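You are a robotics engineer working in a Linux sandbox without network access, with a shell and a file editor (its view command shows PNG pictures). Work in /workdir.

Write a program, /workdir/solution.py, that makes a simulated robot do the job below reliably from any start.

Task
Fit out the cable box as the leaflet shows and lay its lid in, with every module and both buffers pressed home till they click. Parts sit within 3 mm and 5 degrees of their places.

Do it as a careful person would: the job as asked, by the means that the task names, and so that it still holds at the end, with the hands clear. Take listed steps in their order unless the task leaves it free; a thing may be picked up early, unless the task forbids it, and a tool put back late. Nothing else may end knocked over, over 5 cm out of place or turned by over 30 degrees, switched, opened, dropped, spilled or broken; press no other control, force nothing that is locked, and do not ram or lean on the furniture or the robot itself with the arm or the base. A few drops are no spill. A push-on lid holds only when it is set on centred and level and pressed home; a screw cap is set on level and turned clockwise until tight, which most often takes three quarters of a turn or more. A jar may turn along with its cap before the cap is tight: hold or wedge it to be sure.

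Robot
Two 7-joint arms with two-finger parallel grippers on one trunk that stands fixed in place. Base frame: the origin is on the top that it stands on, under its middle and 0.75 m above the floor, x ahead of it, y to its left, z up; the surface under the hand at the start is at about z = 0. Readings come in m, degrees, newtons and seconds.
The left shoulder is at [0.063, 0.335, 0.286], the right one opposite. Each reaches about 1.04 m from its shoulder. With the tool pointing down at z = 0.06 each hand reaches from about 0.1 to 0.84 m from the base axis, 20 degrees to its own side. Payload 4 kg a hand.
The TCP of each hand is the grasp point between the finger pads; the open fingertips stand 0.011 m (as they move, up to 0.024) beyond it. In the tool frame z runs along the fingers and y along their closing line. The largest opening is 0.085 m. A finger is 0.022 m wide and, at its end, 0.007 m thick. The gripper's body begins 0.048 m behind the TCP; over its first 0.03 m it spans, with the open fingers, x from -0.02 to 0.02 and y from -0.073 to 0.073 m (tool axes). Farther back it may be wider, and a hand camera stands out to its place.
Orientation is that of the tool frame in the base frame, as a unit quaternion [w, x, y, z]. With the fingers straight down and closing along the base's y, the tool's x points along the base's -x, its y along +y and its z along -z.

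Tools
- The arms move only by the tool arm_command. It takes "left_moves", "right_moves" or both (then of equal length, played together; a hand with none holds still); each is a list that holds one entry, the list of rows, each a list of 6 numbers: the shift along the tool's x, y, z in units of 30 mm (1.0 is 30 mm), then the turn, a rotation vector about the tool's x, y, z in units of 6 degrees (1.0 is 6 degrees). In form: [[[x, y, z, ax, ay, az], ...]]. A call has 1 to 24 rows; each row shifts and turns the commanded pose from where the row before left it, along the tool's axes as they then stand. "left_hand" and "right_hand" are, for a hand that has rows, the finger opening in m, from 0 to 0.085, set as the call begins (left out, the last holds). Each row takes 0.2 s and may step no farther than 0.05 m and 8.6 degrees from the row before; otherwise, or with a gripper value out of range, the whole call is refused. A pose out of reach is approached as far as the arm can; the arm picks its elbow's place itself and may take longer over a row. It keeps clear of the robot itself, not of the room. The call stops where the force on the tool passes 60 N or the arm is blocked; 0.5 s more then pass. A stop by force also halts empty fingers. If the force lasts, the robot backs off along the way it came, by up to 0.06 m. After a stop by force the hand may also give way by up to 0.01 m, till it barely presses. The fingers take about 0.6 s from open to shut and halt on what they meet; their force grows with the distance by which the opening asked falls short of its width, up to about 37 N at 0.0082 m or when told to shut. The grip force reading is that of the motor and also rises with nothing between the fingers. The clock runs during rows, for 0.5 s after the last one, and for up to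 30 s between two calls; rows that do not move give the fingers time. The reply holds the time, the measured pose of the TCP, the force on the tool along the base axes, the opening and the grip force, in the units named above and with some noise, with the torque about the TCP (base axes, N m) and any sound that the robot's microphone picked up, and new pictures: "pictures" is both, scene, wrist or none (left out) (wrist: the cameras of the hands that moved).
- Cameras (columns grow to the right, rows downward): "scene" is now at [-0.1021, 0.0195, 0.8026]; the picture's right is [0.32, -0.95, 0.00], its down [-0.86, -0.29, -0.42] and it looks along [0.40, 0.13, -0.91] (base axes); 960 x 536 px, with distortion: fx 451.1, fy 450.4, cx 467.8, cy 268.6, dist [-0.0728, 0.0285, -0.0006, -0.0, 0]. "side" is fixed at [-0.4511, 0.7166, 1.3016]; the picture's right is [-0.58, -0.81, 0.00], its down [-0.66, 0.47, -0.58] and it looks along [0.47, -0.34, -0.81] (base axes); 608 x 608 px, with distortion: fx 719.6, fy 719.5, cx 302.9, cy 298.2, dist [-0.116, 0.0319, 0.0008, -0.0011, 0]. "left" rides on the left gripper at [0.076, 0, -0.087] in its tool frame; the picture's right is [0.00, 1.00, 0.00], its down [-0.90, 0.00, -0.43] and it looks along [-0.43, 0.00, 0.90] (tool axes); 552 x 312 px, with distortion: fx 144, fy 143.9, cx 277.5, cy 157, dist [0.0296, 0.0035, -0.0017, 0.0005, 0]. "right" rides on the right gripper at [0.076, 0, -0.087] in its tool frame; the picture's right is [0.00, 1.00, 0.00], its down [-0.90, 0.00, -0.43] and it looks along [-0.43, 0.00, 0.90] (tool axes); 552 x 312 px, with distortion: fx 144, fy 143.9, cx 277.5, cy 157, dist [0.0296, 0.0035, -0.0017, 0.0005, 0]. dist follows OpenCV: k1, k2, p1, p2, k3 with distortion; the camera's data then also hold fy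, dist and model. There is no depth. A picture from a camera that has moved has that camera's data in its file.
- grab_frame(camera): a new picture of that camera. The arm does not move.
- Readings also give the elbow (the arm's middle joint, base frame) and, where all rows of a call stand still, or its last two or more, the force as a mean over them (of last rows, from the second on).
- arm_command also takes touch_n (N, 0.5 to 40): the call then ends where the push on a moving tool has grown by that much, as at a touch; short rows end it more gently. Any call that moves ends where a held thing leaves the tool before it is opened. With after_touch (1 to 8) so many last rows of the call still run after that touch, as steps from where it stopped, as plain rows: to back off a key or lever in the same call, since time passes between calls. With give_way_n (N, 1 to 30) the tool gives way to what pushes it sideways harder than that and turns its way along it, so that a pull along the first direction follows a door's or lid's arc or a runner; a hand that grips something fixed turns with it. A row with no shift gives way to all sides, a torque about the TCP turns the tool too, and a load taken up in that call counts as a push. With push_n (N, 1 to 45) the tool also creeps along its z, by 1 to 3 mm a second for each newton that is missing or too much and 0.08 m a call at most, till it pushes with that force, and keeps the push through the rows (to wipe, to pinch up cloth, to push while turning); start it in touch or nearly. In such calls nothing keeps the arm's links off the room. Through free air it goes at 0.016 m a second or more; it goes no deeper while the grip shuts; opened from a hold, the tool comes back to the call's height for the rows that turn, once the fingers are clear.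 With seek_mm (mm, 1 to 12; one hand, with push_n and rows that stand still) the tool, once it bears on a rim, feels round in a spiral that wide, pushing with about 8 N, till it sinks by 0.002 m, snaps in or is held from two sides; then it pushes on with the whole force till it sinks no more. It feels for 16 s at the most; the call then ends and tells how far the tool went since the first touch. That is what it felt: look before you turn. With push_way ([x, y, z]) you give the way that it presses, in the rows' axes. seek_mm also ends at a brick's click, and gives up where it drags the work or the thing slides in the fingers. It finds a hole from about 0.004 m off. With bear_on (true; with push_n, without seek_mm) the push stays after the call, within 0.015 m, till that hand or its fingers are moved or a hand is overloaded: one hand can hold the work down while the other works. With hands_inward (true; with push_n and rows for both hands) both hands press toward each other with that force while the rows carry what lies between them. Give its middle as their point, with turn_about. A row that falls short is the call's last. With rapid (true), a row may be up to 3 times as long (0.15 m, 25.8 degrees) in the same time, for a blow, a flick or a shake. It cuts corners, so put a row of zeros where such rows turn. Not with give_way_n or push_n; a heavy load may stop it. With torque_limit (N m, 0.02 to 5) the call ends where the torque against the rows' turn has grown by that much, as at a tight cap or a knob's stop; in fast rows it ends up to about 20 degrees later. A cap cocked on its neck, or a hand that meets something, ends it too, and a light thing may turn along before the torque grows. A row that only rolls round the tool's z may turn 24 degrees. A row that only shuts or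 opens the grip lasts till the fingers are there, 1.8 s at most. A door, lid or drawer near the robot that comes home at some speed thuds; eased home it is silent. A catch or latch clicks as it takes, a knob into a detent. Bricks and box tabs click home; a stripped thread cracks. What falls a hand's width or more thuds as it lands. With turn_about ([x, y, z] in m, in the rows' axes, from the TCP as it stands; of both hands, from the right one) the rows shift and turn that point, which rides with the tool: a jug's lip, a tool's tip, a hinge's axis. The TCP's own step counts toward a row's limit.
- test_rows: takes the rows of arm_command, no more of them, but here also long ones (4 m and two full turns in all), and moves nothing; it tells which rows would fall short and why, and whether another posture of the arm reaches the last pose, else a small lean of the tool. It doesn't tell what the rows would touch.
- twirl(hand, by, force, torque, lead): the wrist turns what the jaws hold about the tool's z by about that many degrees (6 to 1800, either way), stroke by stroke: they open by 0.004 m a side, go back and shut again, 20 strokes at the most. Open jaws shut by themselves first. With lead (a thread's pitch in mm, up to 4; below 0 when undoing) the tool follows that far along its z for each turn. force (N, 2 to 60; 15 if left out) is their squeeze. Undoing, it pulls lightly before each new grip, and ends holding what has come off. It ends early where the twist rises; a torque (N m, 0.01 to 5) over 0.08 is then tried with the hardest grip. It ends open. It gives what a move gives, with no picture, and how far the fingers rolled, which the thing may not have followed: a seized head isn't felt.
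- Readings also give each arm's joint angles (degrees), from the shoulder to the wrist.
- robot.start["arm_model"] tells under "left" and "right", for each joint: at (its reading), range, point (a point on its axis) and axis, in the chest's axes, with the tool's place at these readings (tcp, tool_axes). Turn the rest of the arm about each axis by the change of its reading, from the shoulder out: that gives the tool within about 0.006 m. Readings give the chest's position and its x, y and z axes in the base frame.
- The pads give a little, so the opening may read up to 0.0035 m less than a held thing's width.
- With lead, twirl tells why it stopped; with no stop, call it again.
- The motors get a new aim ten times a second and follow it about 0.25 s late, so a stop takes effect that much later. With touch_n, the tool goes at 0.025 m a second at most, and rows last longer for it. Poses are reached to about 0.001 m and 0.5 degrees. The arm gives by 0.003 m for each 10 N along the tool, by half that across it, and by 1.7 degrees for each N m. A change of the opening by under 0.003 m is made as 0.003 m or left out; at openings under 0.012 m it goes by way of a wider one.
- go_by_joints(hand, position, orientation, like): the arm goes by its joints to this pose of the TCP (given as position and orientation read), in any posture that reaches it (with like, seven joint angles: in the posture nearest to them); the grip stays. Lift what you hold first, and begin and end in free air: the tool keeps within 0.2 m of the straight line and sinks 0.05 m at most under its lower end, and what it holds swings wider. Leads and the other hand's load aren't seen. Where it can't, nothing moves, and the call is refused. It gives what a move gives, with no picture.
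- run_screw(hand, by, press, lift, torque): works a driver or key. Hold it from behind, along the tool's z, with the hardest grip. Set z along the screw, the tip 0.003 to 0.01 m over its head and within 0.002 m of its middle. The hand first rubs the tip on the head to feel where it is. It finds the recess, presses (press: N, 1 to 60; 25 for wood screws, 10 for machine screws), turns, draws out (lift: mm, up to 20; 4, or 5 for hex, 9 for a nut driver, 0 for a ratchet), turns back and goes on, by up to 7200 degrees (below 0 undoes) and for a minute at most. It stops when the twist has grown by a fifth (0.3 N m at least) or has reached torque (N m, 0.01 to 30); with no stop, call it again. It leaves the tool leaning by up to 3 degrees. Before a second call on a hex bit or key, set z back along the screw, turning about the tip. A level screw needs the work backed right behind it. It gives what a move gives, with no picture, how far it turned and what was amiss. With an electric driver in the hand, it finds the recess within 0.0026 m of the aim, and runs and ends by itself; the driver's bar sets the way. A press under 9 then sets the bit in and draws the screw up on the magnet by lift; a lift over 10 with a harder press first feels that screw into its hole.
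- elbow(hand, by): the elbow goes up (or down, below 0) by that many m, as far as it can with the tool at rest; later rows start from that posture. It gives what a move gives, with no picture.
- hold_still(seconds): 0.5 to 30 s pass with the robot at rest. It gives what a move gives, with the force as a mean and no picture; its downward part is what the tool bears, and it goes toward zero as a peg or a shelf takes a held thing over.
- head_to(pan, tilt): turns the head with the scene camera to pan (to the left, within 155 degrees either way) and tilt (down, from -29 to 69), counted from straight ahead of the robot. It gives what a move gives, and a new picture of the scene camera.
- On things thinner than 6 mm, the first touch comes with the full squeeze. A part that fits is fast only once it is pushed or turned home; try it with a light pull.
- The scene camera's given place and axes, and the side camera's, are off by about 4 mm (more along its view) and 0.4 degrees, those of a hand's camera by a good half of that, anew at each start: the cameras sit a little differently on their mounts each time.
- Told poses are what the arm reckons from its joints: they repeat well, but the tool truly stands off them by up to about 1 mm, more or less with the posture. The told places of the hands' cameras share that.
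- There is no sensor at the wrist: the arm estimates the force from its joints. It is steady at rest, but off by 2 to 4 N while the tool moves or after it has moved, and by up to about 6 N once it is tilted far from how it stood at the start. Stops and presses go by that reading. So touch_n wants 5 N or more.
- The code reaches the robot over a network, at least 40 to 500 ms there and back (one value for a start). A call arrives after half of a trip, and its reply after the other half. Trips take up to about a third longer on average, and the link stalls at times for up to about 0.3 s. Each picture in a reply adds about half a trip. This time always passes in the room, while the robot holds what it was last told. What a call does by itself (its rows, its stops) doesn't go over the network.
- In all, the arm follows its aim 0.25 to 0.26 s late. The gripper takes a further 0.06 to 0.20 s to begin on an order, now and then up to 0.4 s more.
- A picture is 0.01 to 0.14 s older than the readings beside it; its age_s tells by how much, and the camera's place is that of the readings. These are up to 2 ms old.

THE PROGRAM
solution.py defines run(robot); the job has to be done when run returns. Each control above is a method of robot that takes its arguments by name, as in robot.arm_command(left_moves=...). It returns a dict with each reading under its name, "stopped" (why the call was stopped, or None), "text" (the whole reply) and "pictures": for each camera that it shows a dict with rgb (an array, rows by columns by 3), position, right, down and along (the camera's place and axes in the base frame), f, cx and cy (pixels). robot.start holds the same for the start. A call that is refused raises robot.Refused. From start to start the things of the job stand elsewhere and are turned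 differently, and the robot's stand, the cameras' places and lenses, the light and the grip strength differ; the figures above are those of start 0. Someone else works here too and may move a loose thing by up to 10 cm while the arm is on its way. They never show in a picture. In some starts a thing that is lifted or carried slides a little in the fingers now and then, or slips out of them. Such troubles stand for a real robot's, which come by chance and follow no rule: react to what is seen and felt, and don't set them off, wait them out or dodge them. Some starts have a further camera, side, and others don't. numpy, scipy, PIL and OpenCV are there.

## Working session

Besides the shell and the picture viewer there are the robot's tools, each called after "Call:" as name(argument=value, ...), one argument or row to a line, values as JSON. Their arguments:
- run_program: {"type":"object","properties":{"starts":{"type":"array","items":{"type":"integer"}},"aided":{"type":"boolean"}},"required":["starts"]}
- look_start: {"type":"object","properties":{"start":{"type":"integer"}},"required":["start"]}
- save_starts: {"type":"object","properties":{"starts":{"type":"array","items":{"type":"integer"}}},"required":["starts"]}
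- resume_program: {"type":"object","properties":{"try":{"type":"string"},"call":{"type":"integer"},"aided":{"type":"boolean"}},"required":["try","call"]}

Start 0 reads:
t: 0.0
left_position: [0.4242, 0.44, 0.2641]
left_orientation: [0.0, 0.0, 1.0, 0.001]
left_ft_force: [0.0, 0.0, 0.0]
left_torque: [0.0, 0.0, 0.0]
left_grip_width: 0.0851
left_grip_force: 0.0
left_joint angles: [29.7, 18.2, 61.4, 102.0, -16.9, 69.8, -143.6]
left_elbow: [0.1829, 0.2699, 0.6839]
right_position: [0.3753, 0.0253, 0.2993]
right_orientation: [0.0, 0.0, 1.0, 0.0]
right_ft_force: [0.0, 0.0, 0.0]
right_torque: [0.0, 0.0, 0.0]
right_grip_width: 0.0851
right_grip_force: 0.1
right_joint angles: [48.6, 23.3, 0.5, 78.3, -0.2, 78.4, 132.0]
right_elbow: [0.175, -0.208, 0.6721]
chest position: [-0.0, 0.0, 0.2859]
chest axes: [[1.0, 0.0003, 0.0], [-0.0003, 1.0, 0.0], [0.0, 0.0, 1.0]]
head pan, tilt: [18.6, 65.1]
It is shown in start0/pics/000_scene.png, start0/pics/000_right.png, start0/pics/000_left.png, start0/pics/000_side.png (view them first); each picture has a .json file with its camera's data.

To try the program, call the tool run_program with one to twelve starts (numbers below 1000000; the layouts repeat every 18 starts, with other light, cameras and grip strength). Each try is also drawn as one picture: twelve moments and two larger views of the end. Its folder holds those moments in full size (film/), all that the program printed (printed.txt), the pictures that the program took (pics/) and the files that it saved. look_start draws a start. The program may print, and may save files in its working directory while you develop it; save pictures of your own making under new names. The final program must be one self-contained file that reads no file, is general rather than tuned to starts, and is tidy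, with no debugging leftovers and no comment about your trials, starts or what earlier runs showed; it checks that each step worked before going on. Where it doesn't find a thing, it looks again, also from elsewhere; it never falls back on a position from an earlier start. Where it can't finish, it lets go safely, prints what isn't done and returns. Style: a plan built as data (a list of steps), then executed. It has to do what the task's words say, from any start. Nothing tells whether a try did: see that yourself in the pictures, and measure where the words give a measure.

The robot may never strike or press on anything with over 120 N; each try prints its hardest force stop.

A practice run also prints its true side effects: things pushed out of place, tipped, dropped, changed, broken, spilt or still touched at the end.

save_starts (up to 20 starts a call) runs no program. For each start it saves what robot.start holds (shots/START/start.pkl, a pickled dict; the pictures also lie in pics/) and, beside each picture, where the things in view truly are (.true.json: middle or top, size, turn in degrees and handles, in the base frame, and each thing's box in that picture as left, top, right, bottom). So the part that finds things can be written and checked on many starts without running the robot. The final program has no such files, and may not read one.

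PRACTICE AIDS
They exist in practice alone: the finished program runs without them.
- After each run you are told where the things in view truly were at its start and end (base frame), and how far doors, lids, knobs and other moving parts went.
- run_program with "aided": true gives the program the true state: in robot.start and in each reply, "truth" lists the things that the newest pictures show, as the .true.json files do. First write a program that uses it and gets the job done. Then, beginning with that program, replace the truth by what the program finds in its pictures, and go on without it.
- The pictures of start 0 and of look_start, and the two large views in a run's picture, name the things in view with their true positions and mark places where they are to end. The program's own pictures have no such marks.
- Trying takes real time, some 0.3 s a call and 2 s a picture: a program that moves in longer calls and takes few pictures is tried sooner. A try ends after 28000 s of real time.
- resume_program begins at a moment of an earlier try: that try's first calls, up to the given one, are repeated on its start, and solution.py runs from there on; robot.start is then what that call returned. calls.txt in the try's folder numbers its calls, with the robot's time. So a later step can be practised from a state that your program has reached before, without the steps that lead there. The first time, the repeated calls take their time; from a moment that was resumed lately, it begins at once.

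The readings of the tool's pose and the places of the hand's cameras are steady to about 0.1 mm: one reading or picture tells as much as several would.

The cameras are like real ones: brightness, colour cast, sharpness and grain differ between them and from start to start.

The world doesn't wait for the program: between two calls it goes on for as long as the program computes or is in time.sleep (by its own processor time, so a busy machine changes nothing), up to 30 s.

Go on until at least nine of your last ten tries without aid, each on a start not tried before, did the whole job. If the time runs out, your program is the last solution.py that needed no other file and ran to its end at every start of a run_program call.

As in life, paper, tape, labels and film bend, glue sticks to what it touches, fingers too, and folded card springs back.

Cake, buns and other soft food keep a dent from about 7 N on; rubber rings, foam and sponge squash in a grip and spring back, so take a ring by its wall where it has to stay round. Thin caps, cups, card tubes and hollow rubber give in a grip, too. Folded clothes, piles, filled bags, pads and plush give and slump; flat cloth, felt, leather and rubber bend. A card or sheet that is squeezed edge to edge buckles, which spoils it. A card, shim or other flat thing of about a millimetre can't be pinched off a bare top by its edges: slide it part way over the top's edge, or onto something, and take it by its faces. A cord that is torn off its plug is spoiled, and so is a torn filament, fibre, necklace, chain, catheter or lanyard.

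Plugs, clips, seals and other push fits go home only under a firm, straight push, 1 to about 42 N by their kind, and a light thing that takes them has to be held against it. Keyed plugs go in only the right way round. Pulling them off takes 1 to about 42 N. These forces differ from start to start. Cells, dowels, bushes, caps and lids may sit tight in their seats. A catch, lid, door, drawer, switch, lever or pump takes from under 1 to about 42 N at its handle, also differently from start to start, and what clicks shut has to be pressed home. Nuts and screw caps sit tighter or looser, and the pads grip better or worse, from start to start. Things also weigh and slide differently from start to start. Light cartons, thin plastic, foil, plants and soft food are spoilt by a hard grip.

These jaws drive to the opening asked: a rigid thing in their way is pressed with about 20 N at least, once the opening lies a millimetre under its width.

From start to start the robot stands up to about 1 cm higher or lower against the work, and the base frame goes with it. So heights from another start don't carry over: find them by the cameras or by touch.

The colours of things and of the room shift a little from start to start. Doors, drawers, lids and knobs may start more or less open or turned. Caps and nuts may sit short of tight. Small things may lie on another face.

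```bash
cd /workdir; ls -laR . | head -50; for f in start0/pics/*.json; do echo $f; cat $f; echo; done; nproc; free -g
```

```text
.:
total 16
drwxr-xr-x  4 agent agent 4096 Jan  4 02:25 .
drwxr-xr-x 22 root  root  4096 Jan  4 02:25 ..
drwxr-xr-x  2 agent agent 4096 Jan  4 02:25 pics
drwxr-xr-x  3 agent agent 4096 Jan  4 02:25 start0

./pics:
total 8
drwxr-xr-x 2 agent agent 4096 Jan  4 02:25 .
drwxr-xr-x 4 agent agent 4096 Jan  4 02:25 ..

./start0:
total 12
drwxr-xr-x 3 agent agent 4096 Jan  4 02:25 .
drwxr-xr-x 4 agent agent 4096 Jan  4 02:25 ..
drwxr-xr-x 2 agent agent 4096 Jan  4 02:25 pics

./start0/pics:
total 1452
drwxr-xr-x 2 agent agent   4096 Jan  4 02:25 .
drwxr-xr-x 3 agent agent   4096 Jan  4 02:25 ..
-rw-r--r-- 1 agent agent    271 Jan  1  1970 000_left.json
-rw-r--r-- 1 agent agent 194451 Jan  1  1970 000_left.png
-rw-r--r-- 1 agent agent    274 Jan  1  1970 000_right.json
-rw-r--r-- 1 agent agent 256778 Jan  1  1970 000_right.png
-rw-r--r-- 1 agent agent    274 Jan  1  1970 000_scene.json
-rw-r--r-- 1 agent agent 572185 Jan  1  1970 000_scene.png
-rw-r--r-- 1 agent agent    278 Jan  1  1970 000_side.json
-rw-r--r-- 1 agent agent 432976 Jan  1  1970 000_side.png
start0/pics/000_left.json
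{"position": [0.3481, 0.44, 0.3498], "right": [-0.0004, 1.0, 0.002], "down": [0.9026, -0.0005, 0.4306], "along": [0.4306, 0.0019, -0.9026], "f": 144.0, "cx": 277.5, "cy": 157.0, "fy": 143.9, "dist": [0.0296, 0.0035, -0.0017, 0.0005, 0], "model": "radial", "age_s": 0.041}
start0/pics/000_right.json
{"position": [0.2997, 0.0248, 0.3854], "right": [-0.0001, 1.0, 0.0007], "down": [0.9026, -0.0002, 0.4305], "along": [0.4305, 0.0007, -0.9026], "f": 144.0, "cx": 277.5, "cy": 157.0, "fy": 143.9, "dist": [0.0296, 0.0035, -0.0017, 0.0005, 0], "model": "radial", "age_s": 0.026}
start0/pics/000_scene.json
{"position": [-0.1021, 0.0195, 0.8026], "right": [0.3198, -0.9475, 0.0], "down": [-0.8592, -0.29, -0.4215], "along": [0.3994, 0.1348, -0.9068], "f": 451.1, "cx": 467.8, "cy": 268.6, "fy": 450.4, "dist": [-0.0728, 0.0285, -0.0006, -0.0, 0], "model": "radial", "age_s": 0.029}
start0/pics/000_side.json
{"position": [-0.4511, 0.7166, 1.3016], "right": [-0.5802, -0.8144, 0.0], "down": [-0.6619, 0.4716, -0.5827], "along": [0.4746, -0.3381, -0.8127], "f": 719.6, "cx": 302.9, "cy": 298.2, "fy": 719.5, "dist": [-0.116, 0.0319, 0.0008, -0.0011, 0], "model": "radial", "age_s": 0.054}
2
               total        used        free      shared  buff/cache   available
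Mem:               3           0           3           0           0           3
Swap:              0           0           0
```

View /workdir/start0/pics/000_scene.png

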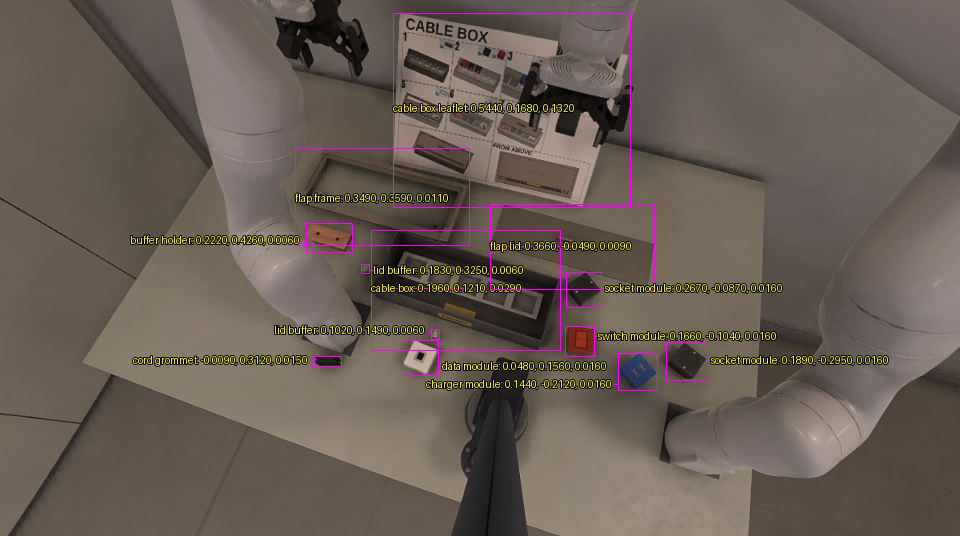

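View /workdir/start0/pics/000_right.png

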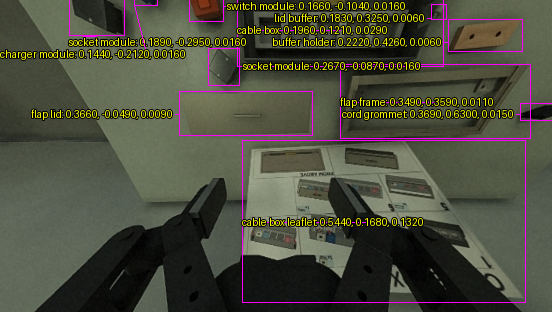

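View /workdir/start0/pics/000_left.png

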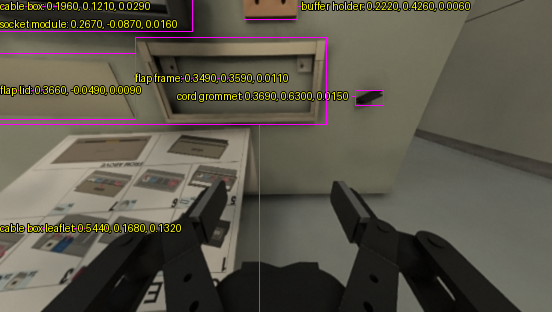

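View /workdir/start0/pics/000_side.png

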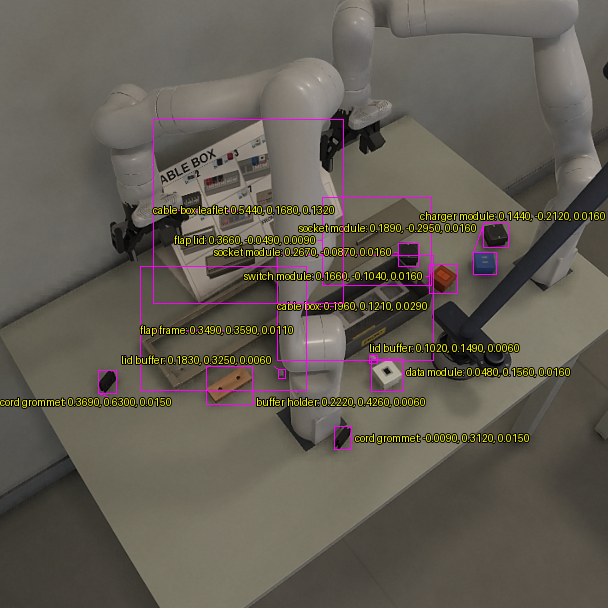

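Call:
save_starts(
  starts=[0,1,2,3,4,5,6,7,8,9,10,11,12,13,14,15,16,17],
)

```text
shots/0: start.pkl, pics/000_scene.true.json, pics/000_right.true.json, pics/000_left.true.json, pics/000_side.true.json
shots/1: start.pkl, 
shots/2: start.pkl, pics/000_scene.true.json, pics/000_right.true.json, pics/000_left.true.json, pics/000_side.true.json
shots/3: start.pkl, pics/000_scene.true.json, pics/000_right.true.json, pics/000_left.true.json, pics/000_side.true.json
shots/4: start.pkl, pics/000_scene.true.json, pics/000_right.true.json, pics/000_left.true.json, pics/000_side.true.json
shots/5: start.pkl, pics/000_scene.true.json, pics/000_right.true.json, pics/000_left.true.json, pics/000_side.true.json
shots/6: start.pkl, pics/000_scene.true.json, pics/000_right.true.json, pics/000_left.true.json, pics/000_side.true.json
shots/7: start.pkl, pics/000_scene.true.json, pics/000_right.true.json, pics/000_left.true.json, pics/000_side.true.json
shots/8: start.pkl, 
shots/9: start.pkl, pics/000_scene.true.json, pics/000_right.true.json, pics/000_left.true.json, pics/000_side.true.json
shots/10: start.pkl, 
shots/11: start.pkl, pics/000_scene.true.json, pics/000_right.true.json, pics/000_left.true.json, pics/000_side.true.json
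shots/12: start.pkl, pics/000_scene.true.json, pics/000_right.true.json, pics/000_left.true.json, pics/000_side.true.json
shots/13: start.pkl, 
shots/14: start.pkl, pics/000_scene.true.json, pics/000_right.true.json, pics/000_left.true.json, pics/000_side.true.json
shots/15: start.pkl, pics/000_scene.true.json, pics/000_right.true.json, pics/000_left.true.json, pics/000_side.true.json
shots/16: start.pkl, 
shots/17: start.pkl, pics/000_scene.true.json, pics/000_right.true.json, pics/000_left.true.json, pics/000_side.true.json
```

```bash
cd /workdir; ls -R shots/0 shots/1; cat shots/0/pics/000_scene.true.json; python3 -c "
import pickle
d=pickle.load(open('shots/0/start.pkl','rb'))
for k,v in d.items():
    if k=='pictures':
        for c,p in v.items(): print(c,{a:(b if a!='rgb' else b.shape) for a,b in p.items()})
    else: print(k,v)
d=pickle.load(open('shots/1/start.pkl','rb'))
for k,v in d.items():
    if k=='pictures':
        for c,p in v.items(): print(c,{a:(b if a!='rgb' else b.shape) for a,b in p.items()})
    else: print(k,v)
"; python3 -c "import cv2, scipy, numpy, sys; print(cv2.__version__, scipy.__version__, numpy.__version__, sys.version)"; pip list 2>/dev/null
```

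```text
shots/0:
pics
start.pkl

shots/0/pics:
000_left.json
000_left.png
000_left.true.json
000_right.json
000_right.png
000_right.true.json
000_scene.json
000_scene.png
000_scene.true.json
000_side.json
000_side.png
000_side.true.json

shots/1:
pics
start.pkl

shots/1/pics:
000_left.json
000_left.png
000_right.json
000_right.png
000_scene.json
000_scene.png
000_side.json
000_side.png
{"time_s": 0.0, "things": [{"name": "cable box", "centre": [0.196, 0.121, 0.029], "size": [0.32, 0.125, 0.058], "yaw": -90.0, "tilt": 0, "foot_top_z": [0.0, 0.058], "box": [371, 230, 560, 350]}, {"name": "cord grommet", "centre": [0.369, 0.63, 0.015], "size": [0.012, 0.038, 0.03], "yaw": 25.0, "tilt": 0, "foot_top_z": [0.0, 0.03]}, {"name": "cord grommet", "centre": [-0.009, 0.312, 0.015], "size": [0.012, 0.038, 0.03], "yaw": 19.0, "tilt": 0, "foot_top_z": [0.0, 0.03], "box": [314, 356, 341, 366]}, {"name": "flap frame", "centre": [0.349, 0.359, 0.011], "size": [0.336, 0.141, 0.022], "yaw": -89.0, "tilt": 0, "foot_top_z": [0.0, 0.022], "box": [295, 148, 469, 245]}, {"name": "flap lid", "centre": [0.366, -0.049, 0.009], "size": [0.318, 0.101, 0.018], "yaw": -89.0, "tilt": 0, "foot_top_z": [0.0, 0.018], "box": [490, 204, 654, 289]}, {"name": "switch module", "centre": [0.166, -0.104, 0.016], "size": [0.045, 0.045, 0.034], "yaw": 101.0, "tilt": 0, "foot_top_z": [0.0, 0.033], "box": [565, 326, 594, 356]}, {"name": "socket module", "centre": [0.267, -0.087, 0.016], "size": [0.045, 0.045, 0.034], "yaw": -129.0, "tilt": 0, "foot_top_z": [0.0, 0.033], "box": [566, 272, 601, 307]}, {"name": "socket module", "centre": [0.189, -0.295, 0.016], "size": [0.045, 0.045, 0.034], "yaw": 66.0, "tilt": 0, "foot_top_z": [0.0, 0.033], "box": [666, 342, 707, 380]}, {"name": "charger module", "centre": [0.144, -0.212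, 0.016], "size": [0.045, 0.045, 0.034], "yaw": -127.0, "tilt": 0, "foot_top_z": [0.0, 0.033], "box": [618, 353, 657, 390]}, {"name": "data module", "centre": [0.048, 0.156, 0.016], "size": [0.045, 0.045, 0.034], "yaw": 176.0, "tilt": 0, "foot_top_z": [0.0, 0.033], "box": [403, 340, 438, 375]}, {"name": "lid buffer", "centre": [0.183, 0.325, 0.006], "size": [0.013, 0.013, 0.018], "yaw": 153.0, "tilt": 91, "foot_top_z": [-0.001, 0.013], "box": [361, 264, 369, 273]}, {"name": "lid buffer", "centre": [0.102, 0.149, 0.006], "size": [0.013, 0.013, 0.018], "yaw": -175.0, "tilt": 91, "foot_top_z": [-0.001, 0.013], "box": [431, 329, 439, 339]}, {"name": "cable box leaflet", "centre": [0.544, 0.168, 0.132], "size": [0.42, 0.193, 0.265], "yaw": -87.0, "tilt": 0, "foot_top_z": [0.0, 0.265], "box": [393, 13, 630, 207]}, {"name": "buffer holder", "centre": [0.222, 0.426, 0.006], "size": [0.09, 0.036, 0.012], "yaw": -89.0, "tilt": 0, "foot_top_z": [0.0, 0.012], "box": [306, 223, 352, 252]}]}stopped None
text t: 0.0
left_position: [0.4242, 0.44, 0.2641]
left_orientation: [0.0, 0.0, 1.0, 0.001]
left_ft_force: [0.0, 0.0, 0.0]
left_torque: [0.0, 0.0, 0.0]
left_grip_width: 0.0851
left_grip_force: 0.0
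left_joint angles: [29.7, 18.2, 61.4, 102.0, -16.9, 69.8, -143.6]
left_elbow: [0.1829, 0.2699, 0.6839]
right_position: [0.3753, 0.0253, 0.2993]
right_orientation: [0.0, 0.0, 1.0, 0.0]
right_ft_force: [0.0, 0.0, 0.0]
right_torque: [0.0, 0.0, 0.0]
right_grip_width: 0.0851
right_grip_force: 0.1
right_joint angles: [48.6, 23.3, 0.5, 78.3, -0.2, 78.4, 132.0]
right_elbow: [0.175, -0.208, 0.6721]
chest position: [-0.0, 0.0, 0.2859]
chest axes: [[1.0, 0.0003, 0.0], [-0.0003, 1.0, 0.0], [0.0, 0.0, 1.0]]
head pan, tilt: [18.6, 65.1]
t 0.0
left_position [0.4242, 0.44, 0.2641]
left_orientation [0.0, 0.0, 1.0, 0.001]
left_ft_force [0.0, 0.0, 0.0]
left_torque [0.0, 0.0, 0.0]
left_grip_width 0.0851
left_grip_force 0.0
left_joint angles [29.7, 18.2, 61.4, 102.0, -16.9, 69.8, -143.6]
left_elbow [0.1829, 0.2699, 0.6839]
right_position [0.3753, 0.0253, 0.2993]
right_orientation [0.0, 0.0, 1.0, 0.0]
right_ft_force [0.0, 0.0, 0.0]
right_torque [0.0, 0.0, 0.0]
right_grip_width 0.0851
right_grip_force 0.1
right_joint angles [48.6, 23.3, 0.5, 78.3, -0.2, 78.4, 132.0]
right_elbow [0.175, -0.208, 0.6721]
chest position [-0.0, 0.0, 0.2859]
chest axes [[1.0, 0.0003, 0.0], [-0.0003, 1.0, 0.0], [0.0, 0.0, 1.0]]
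head pan, tilt [18.6, 65.1]
scene {'position': array([-0.1021,  0.0195,  0.8026]), 'right': array([ 0.3198, -0.9475,  0.    ]), 'down': array([-0.8592, -0.29  , -0.4215]), 'along': array([ 0.3994,  0.1348, -0.9068]), 'f': 451.1, 'cx': 467.8, 'cy': 268.6, 'fy': 450.4, 'dist': array([-0.0728,  0.0285, -0.0006, -0.    ,  0.    ]), 'model': 'radial', 'age_s': 0.029, 'rgb': (536, 960, 3)}
right {'position': array([0.2997, 0.0248, 0.3854]), 'right': array([-1.e-04,  1.e+00,  7.e-04]), 'down': array([ 9.026e-01, -2.000e-04,  4.305e-01]), 'along': array([ 4.305e-01,  7.000e-04, -9.026e-01]), 'f': 144.0, 'cx': 277.5, 'cy': 157.0, 'fy': 143.9, 'dist': array([ 0.0296,  0.0035, -0.0017,  0.0005,  0.    ]), 'model': 'radial', 'age_s': 0.026, 'rgb': (312, 552, 3)}
left {'position': array([0.3481, 0.44  , 0.3498]), 'right': array([-4.e-04,  1.e+00,  2.e-03]), 'down': array([ 9.026e-01, -5.000e-04,  4.306e-01]), 'along': array([ 0.4306,  0.0019, -0.9026]), 'f': 144.0, 'cx': 277.5, 'cy': 157.0, 'fy': 143.9, 'dist': array([ 0.0296,  0.0035, -0.0017,  0.0005,  0.    ]), 'model': 'radial', 'age_s': 0.041, 'rgb': (312, 552, 3)}
side {'position': array([-0.4511,  0.7166,  1.3016]), 'right': array([-0.5802, -0.8144,  0.    ]), 'down': array([-0.6619,  0.4716, -0.5827]), 'along': array([ 0.4746, -0.3381, -0.8127]), 'f': 719.6, 'cx': 302.9, 'cy': 298.2, 'fy': 719.5, 'dist': array([-0.116 ,  0.0319,  0.0008, -0.0011,  0.    ]), 'model': 'radial', 'age_s': 0.054, 'rgb': (608, 608, 3)}
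arm_model {'left': {'at': [29.71, 18.24, 61.36, 102.02, -16.95, 69.78, -143.65], 'range': [[-175.0, 175.0], [-126.0, 126.0], [-175.0, 175.0], [2.0, 145.0], [-175.0, 175.0], [-117.0, 117.0], [-175.0, 175.0]], 'point': [[0.06, 0.33, -0.1283], [0.0627, 0.3347, 0.0], [0.123, 0.3076, 0.1998], [0.1833, 0.2696, 0.3979], [0.3439, 0.3805, 0.3243], [0.424, 0.4394, 0.2878], [0.4242, 0.4395, 0.1204]], 'axis': [[0.0, 0.0, -1.0], [0.4957, 0.8685, 0.0], [0.2718, -0.1551, 0.9498], [-0.4864, 0.8294, 0.2747], [0.7555, 0.5572, -0.3446], [-0.5932, 0.8051, 0.0011], [0.0003, 0.0016, -1.0]], 'slides': [False, False, False, False, False, False, False], 'tcp': [0.4242, 0.4397, -0.0217], 'tool_axes': [[-1.0, -0.0005, -0.0003], [-0.0005, 1.0, 0.0016], [0.0003, 0.0016, -1.0]]}, 'right': {'at': [48.55, 23.34, 0.53, 78.28, -0.21, 78.35, 132.0], 'range': [[-175.0, 175.0], [-126.0, 126.0], [-175.0, 175.0], [2.0, 145.0], [-175.0, 175.0], [-117.0, 117.0], [-175.0, 175.0]], 'point': [[0.06, -0.33, -0.1283], [0.064, -0.3336, 0.0], [0.124, -0.2753, 0.1932], [0.1744, -0.2085, 0.3863], [0.3062, -0.0525, 0.3443], [0.3755, 0.0247, 0.323], [0.3754, 0.0249, 0.1555]], 'axis': [[0.0, 0.0, 1.0], [-0.7496, 0.6619, 0.0], [-0.2623, -0.297, -0.9181], [-0.7439, 0.6682, -0.0036], [-0.6551, -0.7282, 0.2015], [-0.7435, 0.6688, 0.0], [-0.0003, -0.0003, 1.0]], 'slides': [False, False, False, False, False, False, False], 'tcp': [0.3754, 0.0249, 0.0135], 'tool_axes': [[-1.0, -0.0004, -0.0003], [-0.0004, 1.0, 0.0003], [0.0003, 0.0003, -1.0]]}}
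stopped None
text t: 0.0
left_position: [0.4514, -0.0859, 0.2773]
left_orientation: [0.001, 0.001, 1.0, 0.0]
left_ft_force: [0.0, 0.0, 0.0]
left_torque: [0.0, 0.0, 0.0]
left_grip_width: 0.0852
left_grip_force: 0.0
left_joint angles: [47.2, 37.8, 1.3, 58.0, -0.8, 84.2, 133.9]
left_elbow: [0.239, 0.144, 0.618]
right_position: [0.4441, -0.607, 0.2503]
right_orientation: [0.001, 0.0, 1.0, 0.0]
right_ft_force: [0.0, 0.0, 0.0]
right_torque: [0.0, 0.0, 0.0]
right_grip_width: 0.0852
right_grip_force: 0.1
right_joint angles: [-22.7, 25.4, 20.1, 85.5, -9.1, 70.6, -136.0]
right_elbow: [0.2259, -0.4059, 0.6649]
chest position: [-0.0001, 0.0001, 0.2857]
chest axes: [[1.0, 0.0, 0.0], [0.0, 1.0, 0.0], [0.0, 0.0, 1.0]]
t 0.0
left_position [0.4514, -0.0859, 0.2773]
left_orientation [0.001, 0.001, 1.0, 0.0]
left_ft_force [0.0, 0.0, 0.0]
left_torque [0.0, 0.0, 0.0]
left_grip_width 0.0852
left_grip_force 0.0
left_joint angles [47.2, 37.8, 1.3, 58.0, -0.8, 84.2, 133.9]
left_elbow [0.239, 0.144, 0.618]
right_position [0.4441, -0.607, 0.2503]
right_orientation [0.001, 0.0, 1.0, 0.0]
right_ft_force [0.0, 0.0, 0.0]
right_torque [0.0, 0.0, 0.0]
right_grip_width 0.0852
right_grip_force 0.1
right_joint angles [-22.7, 25.4, 20.1, 85.5, -9.1, 70.6, -136.0]
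right_elbow [0.2259, -0.4059, 0.6649]
chest position [-0.0001, 0.0001, 0.2857]
chest axes [[1.0, 0.0, 0.0], [0.0, 1.0, 0.0], [0.0, 0.0, 1.0]]
scene {'position': array([0.4351, 0.5203, 0.7098]), 'right': array([-0.9544,  0.2986,  0.    ]), 'down': array([ 0.1928,  0.6163, -0.7635]), 'along': array([-0.228 , -0.7287, -0.6458]), 'f': 494.6, 'cx': 467.8, 'cy': 268.6, 'fy': 493.9, 'dist': array([-0.0728,  0.0285, -0.0006, -0.    ,  0.    ]), 'model': 'radial', 'age_s': 0.089, 'rgb': (536, 960, 3)}
right {'position': array([ 0.3684, -0.6069,  0.3363]), 'right': array([1.5e-03, 1.0e+00, 5.0e-04]), 'down': array([ 0.9019, -0.0015,  0.432 ]), 'along': array([ 4.320e-01, -2.000e-04, -9.019e-01]), 'f': 144.0, 'cx': 277.5, 'cy': 157.0, 'fy': 143.9, 'dist': array([ 0.0296,  0.0035, -0.0017,  0.0005,  0.    ]), 'model': 'radial', 'age_s': 0.101, 'rgb': (312, 552, 3)}
left {'position': array([ 0.3757, -0.0855,  0.3628]), 'right': array([ 2.3e-03,  1.0e+00, -6.0e-04]), 'down': array([ 0.9019, -0.0018,  0.4321]), 'along': array([ 0.4321, -0.0015, -0.9019]), 'f': 144.0, 'cx': 277.5, 'cy': 157.0, 'fy': 143.9, 'dist': array([ 0.0296,  0.0035, -0.0017,  0.0005,  0.    ]), 'model': 'radial', 'age_s': 0.112, 'rgb': (312, 552, 3)}
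side {'position': array([-0.6422, -1.1274,  0.8544]), 'right': array([ 0.714 , -0.7002,  0.    ]), 'down': array([-0.4074, -0.4154, -0.8133]), 'along': array([ 0.5695,  0.5807, -0.5818]), 'f': 656.5, 'cx': 302.9, 'cy': 298.2, 'fy': 656.3, 'dist': array([-0.116 ,  0.0319,  0.0008, -0.0011,  0.    ]), 'model': 'radial', 'age_s': 0.097, 'rgb': (608, 608, 3)}
arm_model {'left': {'at': [47.21, 37.79, 1.29, 57.97, -0.78, 84.18, 133.94], 'range': [[-175.0, 175.0], [-126.0, 126.0], [-175.0, 175.0], [2.0, 145.0], [-175.0, 175.0], [-117.0, 117.0], [-175.0, 175.0]], 'point': [[0.06, 0.33, -0.1283], [0.0639, 0.3337, 0.0], [0.1562, 0.2434, 0.1663], [0.2391, 0.1444, 0.3325], [0.3783, -0.0095, 0.3115], [0.4513, -0.0856, 0.3009], [0.4513, -0.0858, 0.1335]], 'axis': [[0.0, 0.0, -1.0], [0.7339, 0.6793, 0.0], [0.4162, -0.4496, 0.7903], [0.7216, 0.6922, 0.0138], [0.6898, -0.717, -0.1001], [0.7207, 0.6933, 0.0004], [0.0012, -0.0007, -1.0]], 'slides': [False, False, False, False, False, False, False], 'tcp': [0.4515, -0.0859, -0.0086], 'tool_axes': [[-1.0, 0.001, -0.0012], [0.001, 1.0, -0.0007], [0.0012, -0.0007, -1.0]]}, 'right': {'at': [-22.72, 25.44, 20.13, 85.49, -9.1, 70.63, -135.95], 'range': [[-175.0, 175.0], [-126.0, 126.0], [-175.0, 175.0], [2.0, 145.0], [-175.0, 175.0], [-117.0, 117.0], [-175.0, 175.0]], 'point': [[0.06, -0.33, -0.1283], [0.0579, -0.335, 0.0], [0.1388, -0.3758, 0.19], [0.2263, -0.4059, 0.379], [0.3718, -0.5379, 0.3091], [0.4438, -0.6073, 0.274], [0.4441, -0.607, 0.1065]], 'axis': [[0.0, 0.0, 1.0], [0.3863, 0.9224, 0.0], [-0.3963, 0.166, -0.903], [0.6494, 0.746, -0.1479], [-0.6782, 0.656, 0.3312], [0.6956, 0.7184, 0.0013], [-0.0012, -0.0007, 1.0]], 'slides': [False, False, False, False, False, False, False], 'tcp': [0.4443, -0.6069, -0.0355], 'tool_axes': [[-1.0, 0.0005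, -0.0012], [0.0005, 1.0, 0.0007], [0.0012, 0.0007, -1.0]]}}
4.12.0 1.16.1 2.3.5 3.13.15 (main, Aug  5 2026, 12:25:43) [GCC 15.3.0]
```

```bash
cd /workdir; mkdir -p dev; python3 -c "
import pickle, cv2, numpy as np
ims=[]
for i in range(18):
    d=pickle.load(open(f'shots/{i}/start.pkl','rb'))
    im=d['pictures']['scene']['rgb'][:,:,::-1].copy()
    cv2.putText(im,str(i),(10,40),0,1.2,(0,255,255),2)
    ims.append(im)
    print(i,list(d['pictures']),d.get('head pan, tilt'),d['pictures']['scene']['position'],d['pictures']['scene']['f'],d['left_position'],d['right_position'],d['chest position'])
for k in range(3):
    g=np.vstack([np.hstack(ims[k*6+2*r:k*6+2*r+2]) for r in range(3)])
    cv2.imwrite(f'dev/grid{k}.png',g)
"
```

```text
0 ['scene', 'right', 'left', 'side'] [18.6, 65.1] [-0.1021  0.0195  0.8026] 451.1 [0.4242, 0.44, 0.2641] [0.3753, 0.0253, 0.2993] [-0.0, 0.0, 0.2859]
1 ['scene', 'right', 'left', 'side'] None [0.4351 0.5203 0.7098] 494.6 [0.4514, -0.0859, 0.2773] [0.4441, -0.607, 0.2503] [-0.0001, 0.0001, 0.2857]
2 ['scene', 'right', 'left', 'side'] None [ 0.7795 -0.9828  0.6619] 662.1 [0.5431, -0.016, 0.2948] [0.4979, -0.5171, 0.314] [-0.0001, -0.0002, 0.2858]
3 ['scene', 'right', 'left', 'side'] None [-0.5638  0.2204  0.6455] 557.6 [0.3744, -0.038, 0.2621] [0.4729, -0.5537, 0.2977] [0.0, 0.0, 0.2858]
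4 ['scene', 'right', 'left', 'side'] None [ 0.1788 -1.1236  0.7059] 683.6 [0.5415, -0.0486, 0.3072] [0.4276, -0.4489, 0.2927] [0.0001, -0.0, 0.2859]
5 ['scene', 'right', 'left', 'side'] None [-0.6566  0.3571  1.0097] 683.6 [0.3757, -0.0223, 0.3415] [0.4358, -0.4512, 0.2547] [0.0001, 0.0, 0.2856]
6 ['scene', 'right', 'left', 'side'] None [ 0.9262 -0.5141  0.7327] 600.7 [0.3757, -0.0199, 0.3318] [0.4238, -0.5822, 0.3414] [-0.0001, -0.0, 0.286]
7 ['scene', 'right', 'left', 'side'] None [ 0.3887 -0.9485  0.8955] 674.9 [0.3725, -0.0537, 0.2667] [0.5134, -0.567, 0.2428] [-0.0001, -0.0001, 0.2861]
8 ['scene', 'right', 'left', 'side'] None [ 0.0567 -0.9819  0.6669] 654.8 [0.54, -0.0601, 0.2874] [0.4255, -0.6208, 0.304] [-0.0001, -0.0001, 0.2859]
9 ['scene', 'right', 'left', 'side'] None [-0.1493  0.7863  1.1894] 627.9 [0.4352, 0.1486, 0.2564] [0.4928, -0.2287, 0.2953] [-0.0001, 0.0001, 0.2858]
10 ['scene', 'right', 'left', 'side'] None [-0.3429  0.5422  1.046 ] 683.6 [0.3717, -0.0581, 0.2406] [0.4089, -0.6313, 0.2833] [0.0, 0.0001, 0.2858]
11 ['scene', 'right', 'left', 'side'] None [-0.6027  0.1256  0.7244] 683.6 [0.4535, -0.0749, 0.3457] [0.4787, -0.5808, 0.2486] [-0.0003, -0.0, 0.2858]
12 ['scene', 'right', 'left', 'side'] None [ 0.8341 -0.8344  0.6966] 503.0 [0.5434, -0.002, 0.3088] [0.372, -0.5613, 0.3204] [0.0001, -0.0, 0.2858]
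13 ['scene', 'right', 'left', 'side'] None [ 1.1883 -0.4843  0.6864] 555.7 [0.3649, 0.0893, 0.3516] [0.5079, -0.3521, 0.2818] [-0.0, 0.0, 0.2857]
14 ['scene', 'right', 'left', 'side'] None [0.1412 0.98   0.7246] 642.9 [0.5068, 0.5423, 0.2529] [0.3756, -0.0096, 0.2999] [-0.0, 0.0001, 0.2858]
15 ['scene', 'right', 'left', 'side'] None [-0.2191  0.3898  0.7528] 515.8 [0.5424, -0.0328, 0.3092] [0.3613, -0.5349, 0.3375] [0.0, -0.0001, 0.2861]
16 ['scene', 'right', 'left', 'side'] None [-0.1695  0.8452  0.6674] 614.8 [0.5202, 0.1556, 0.2478] [0.49, -0.2349, 0.2752] [0.0001, -0.0, 0.2858]
17 ['scene', 'right', 'left', 'side'] None [ 0.9837 -0.6612  0.6592] 593.7 [0.3719, -0.0571, 0.2812] [0.4862, -0.5744, 0.2682] [0.0001, 0.0002, 0.2857]
```

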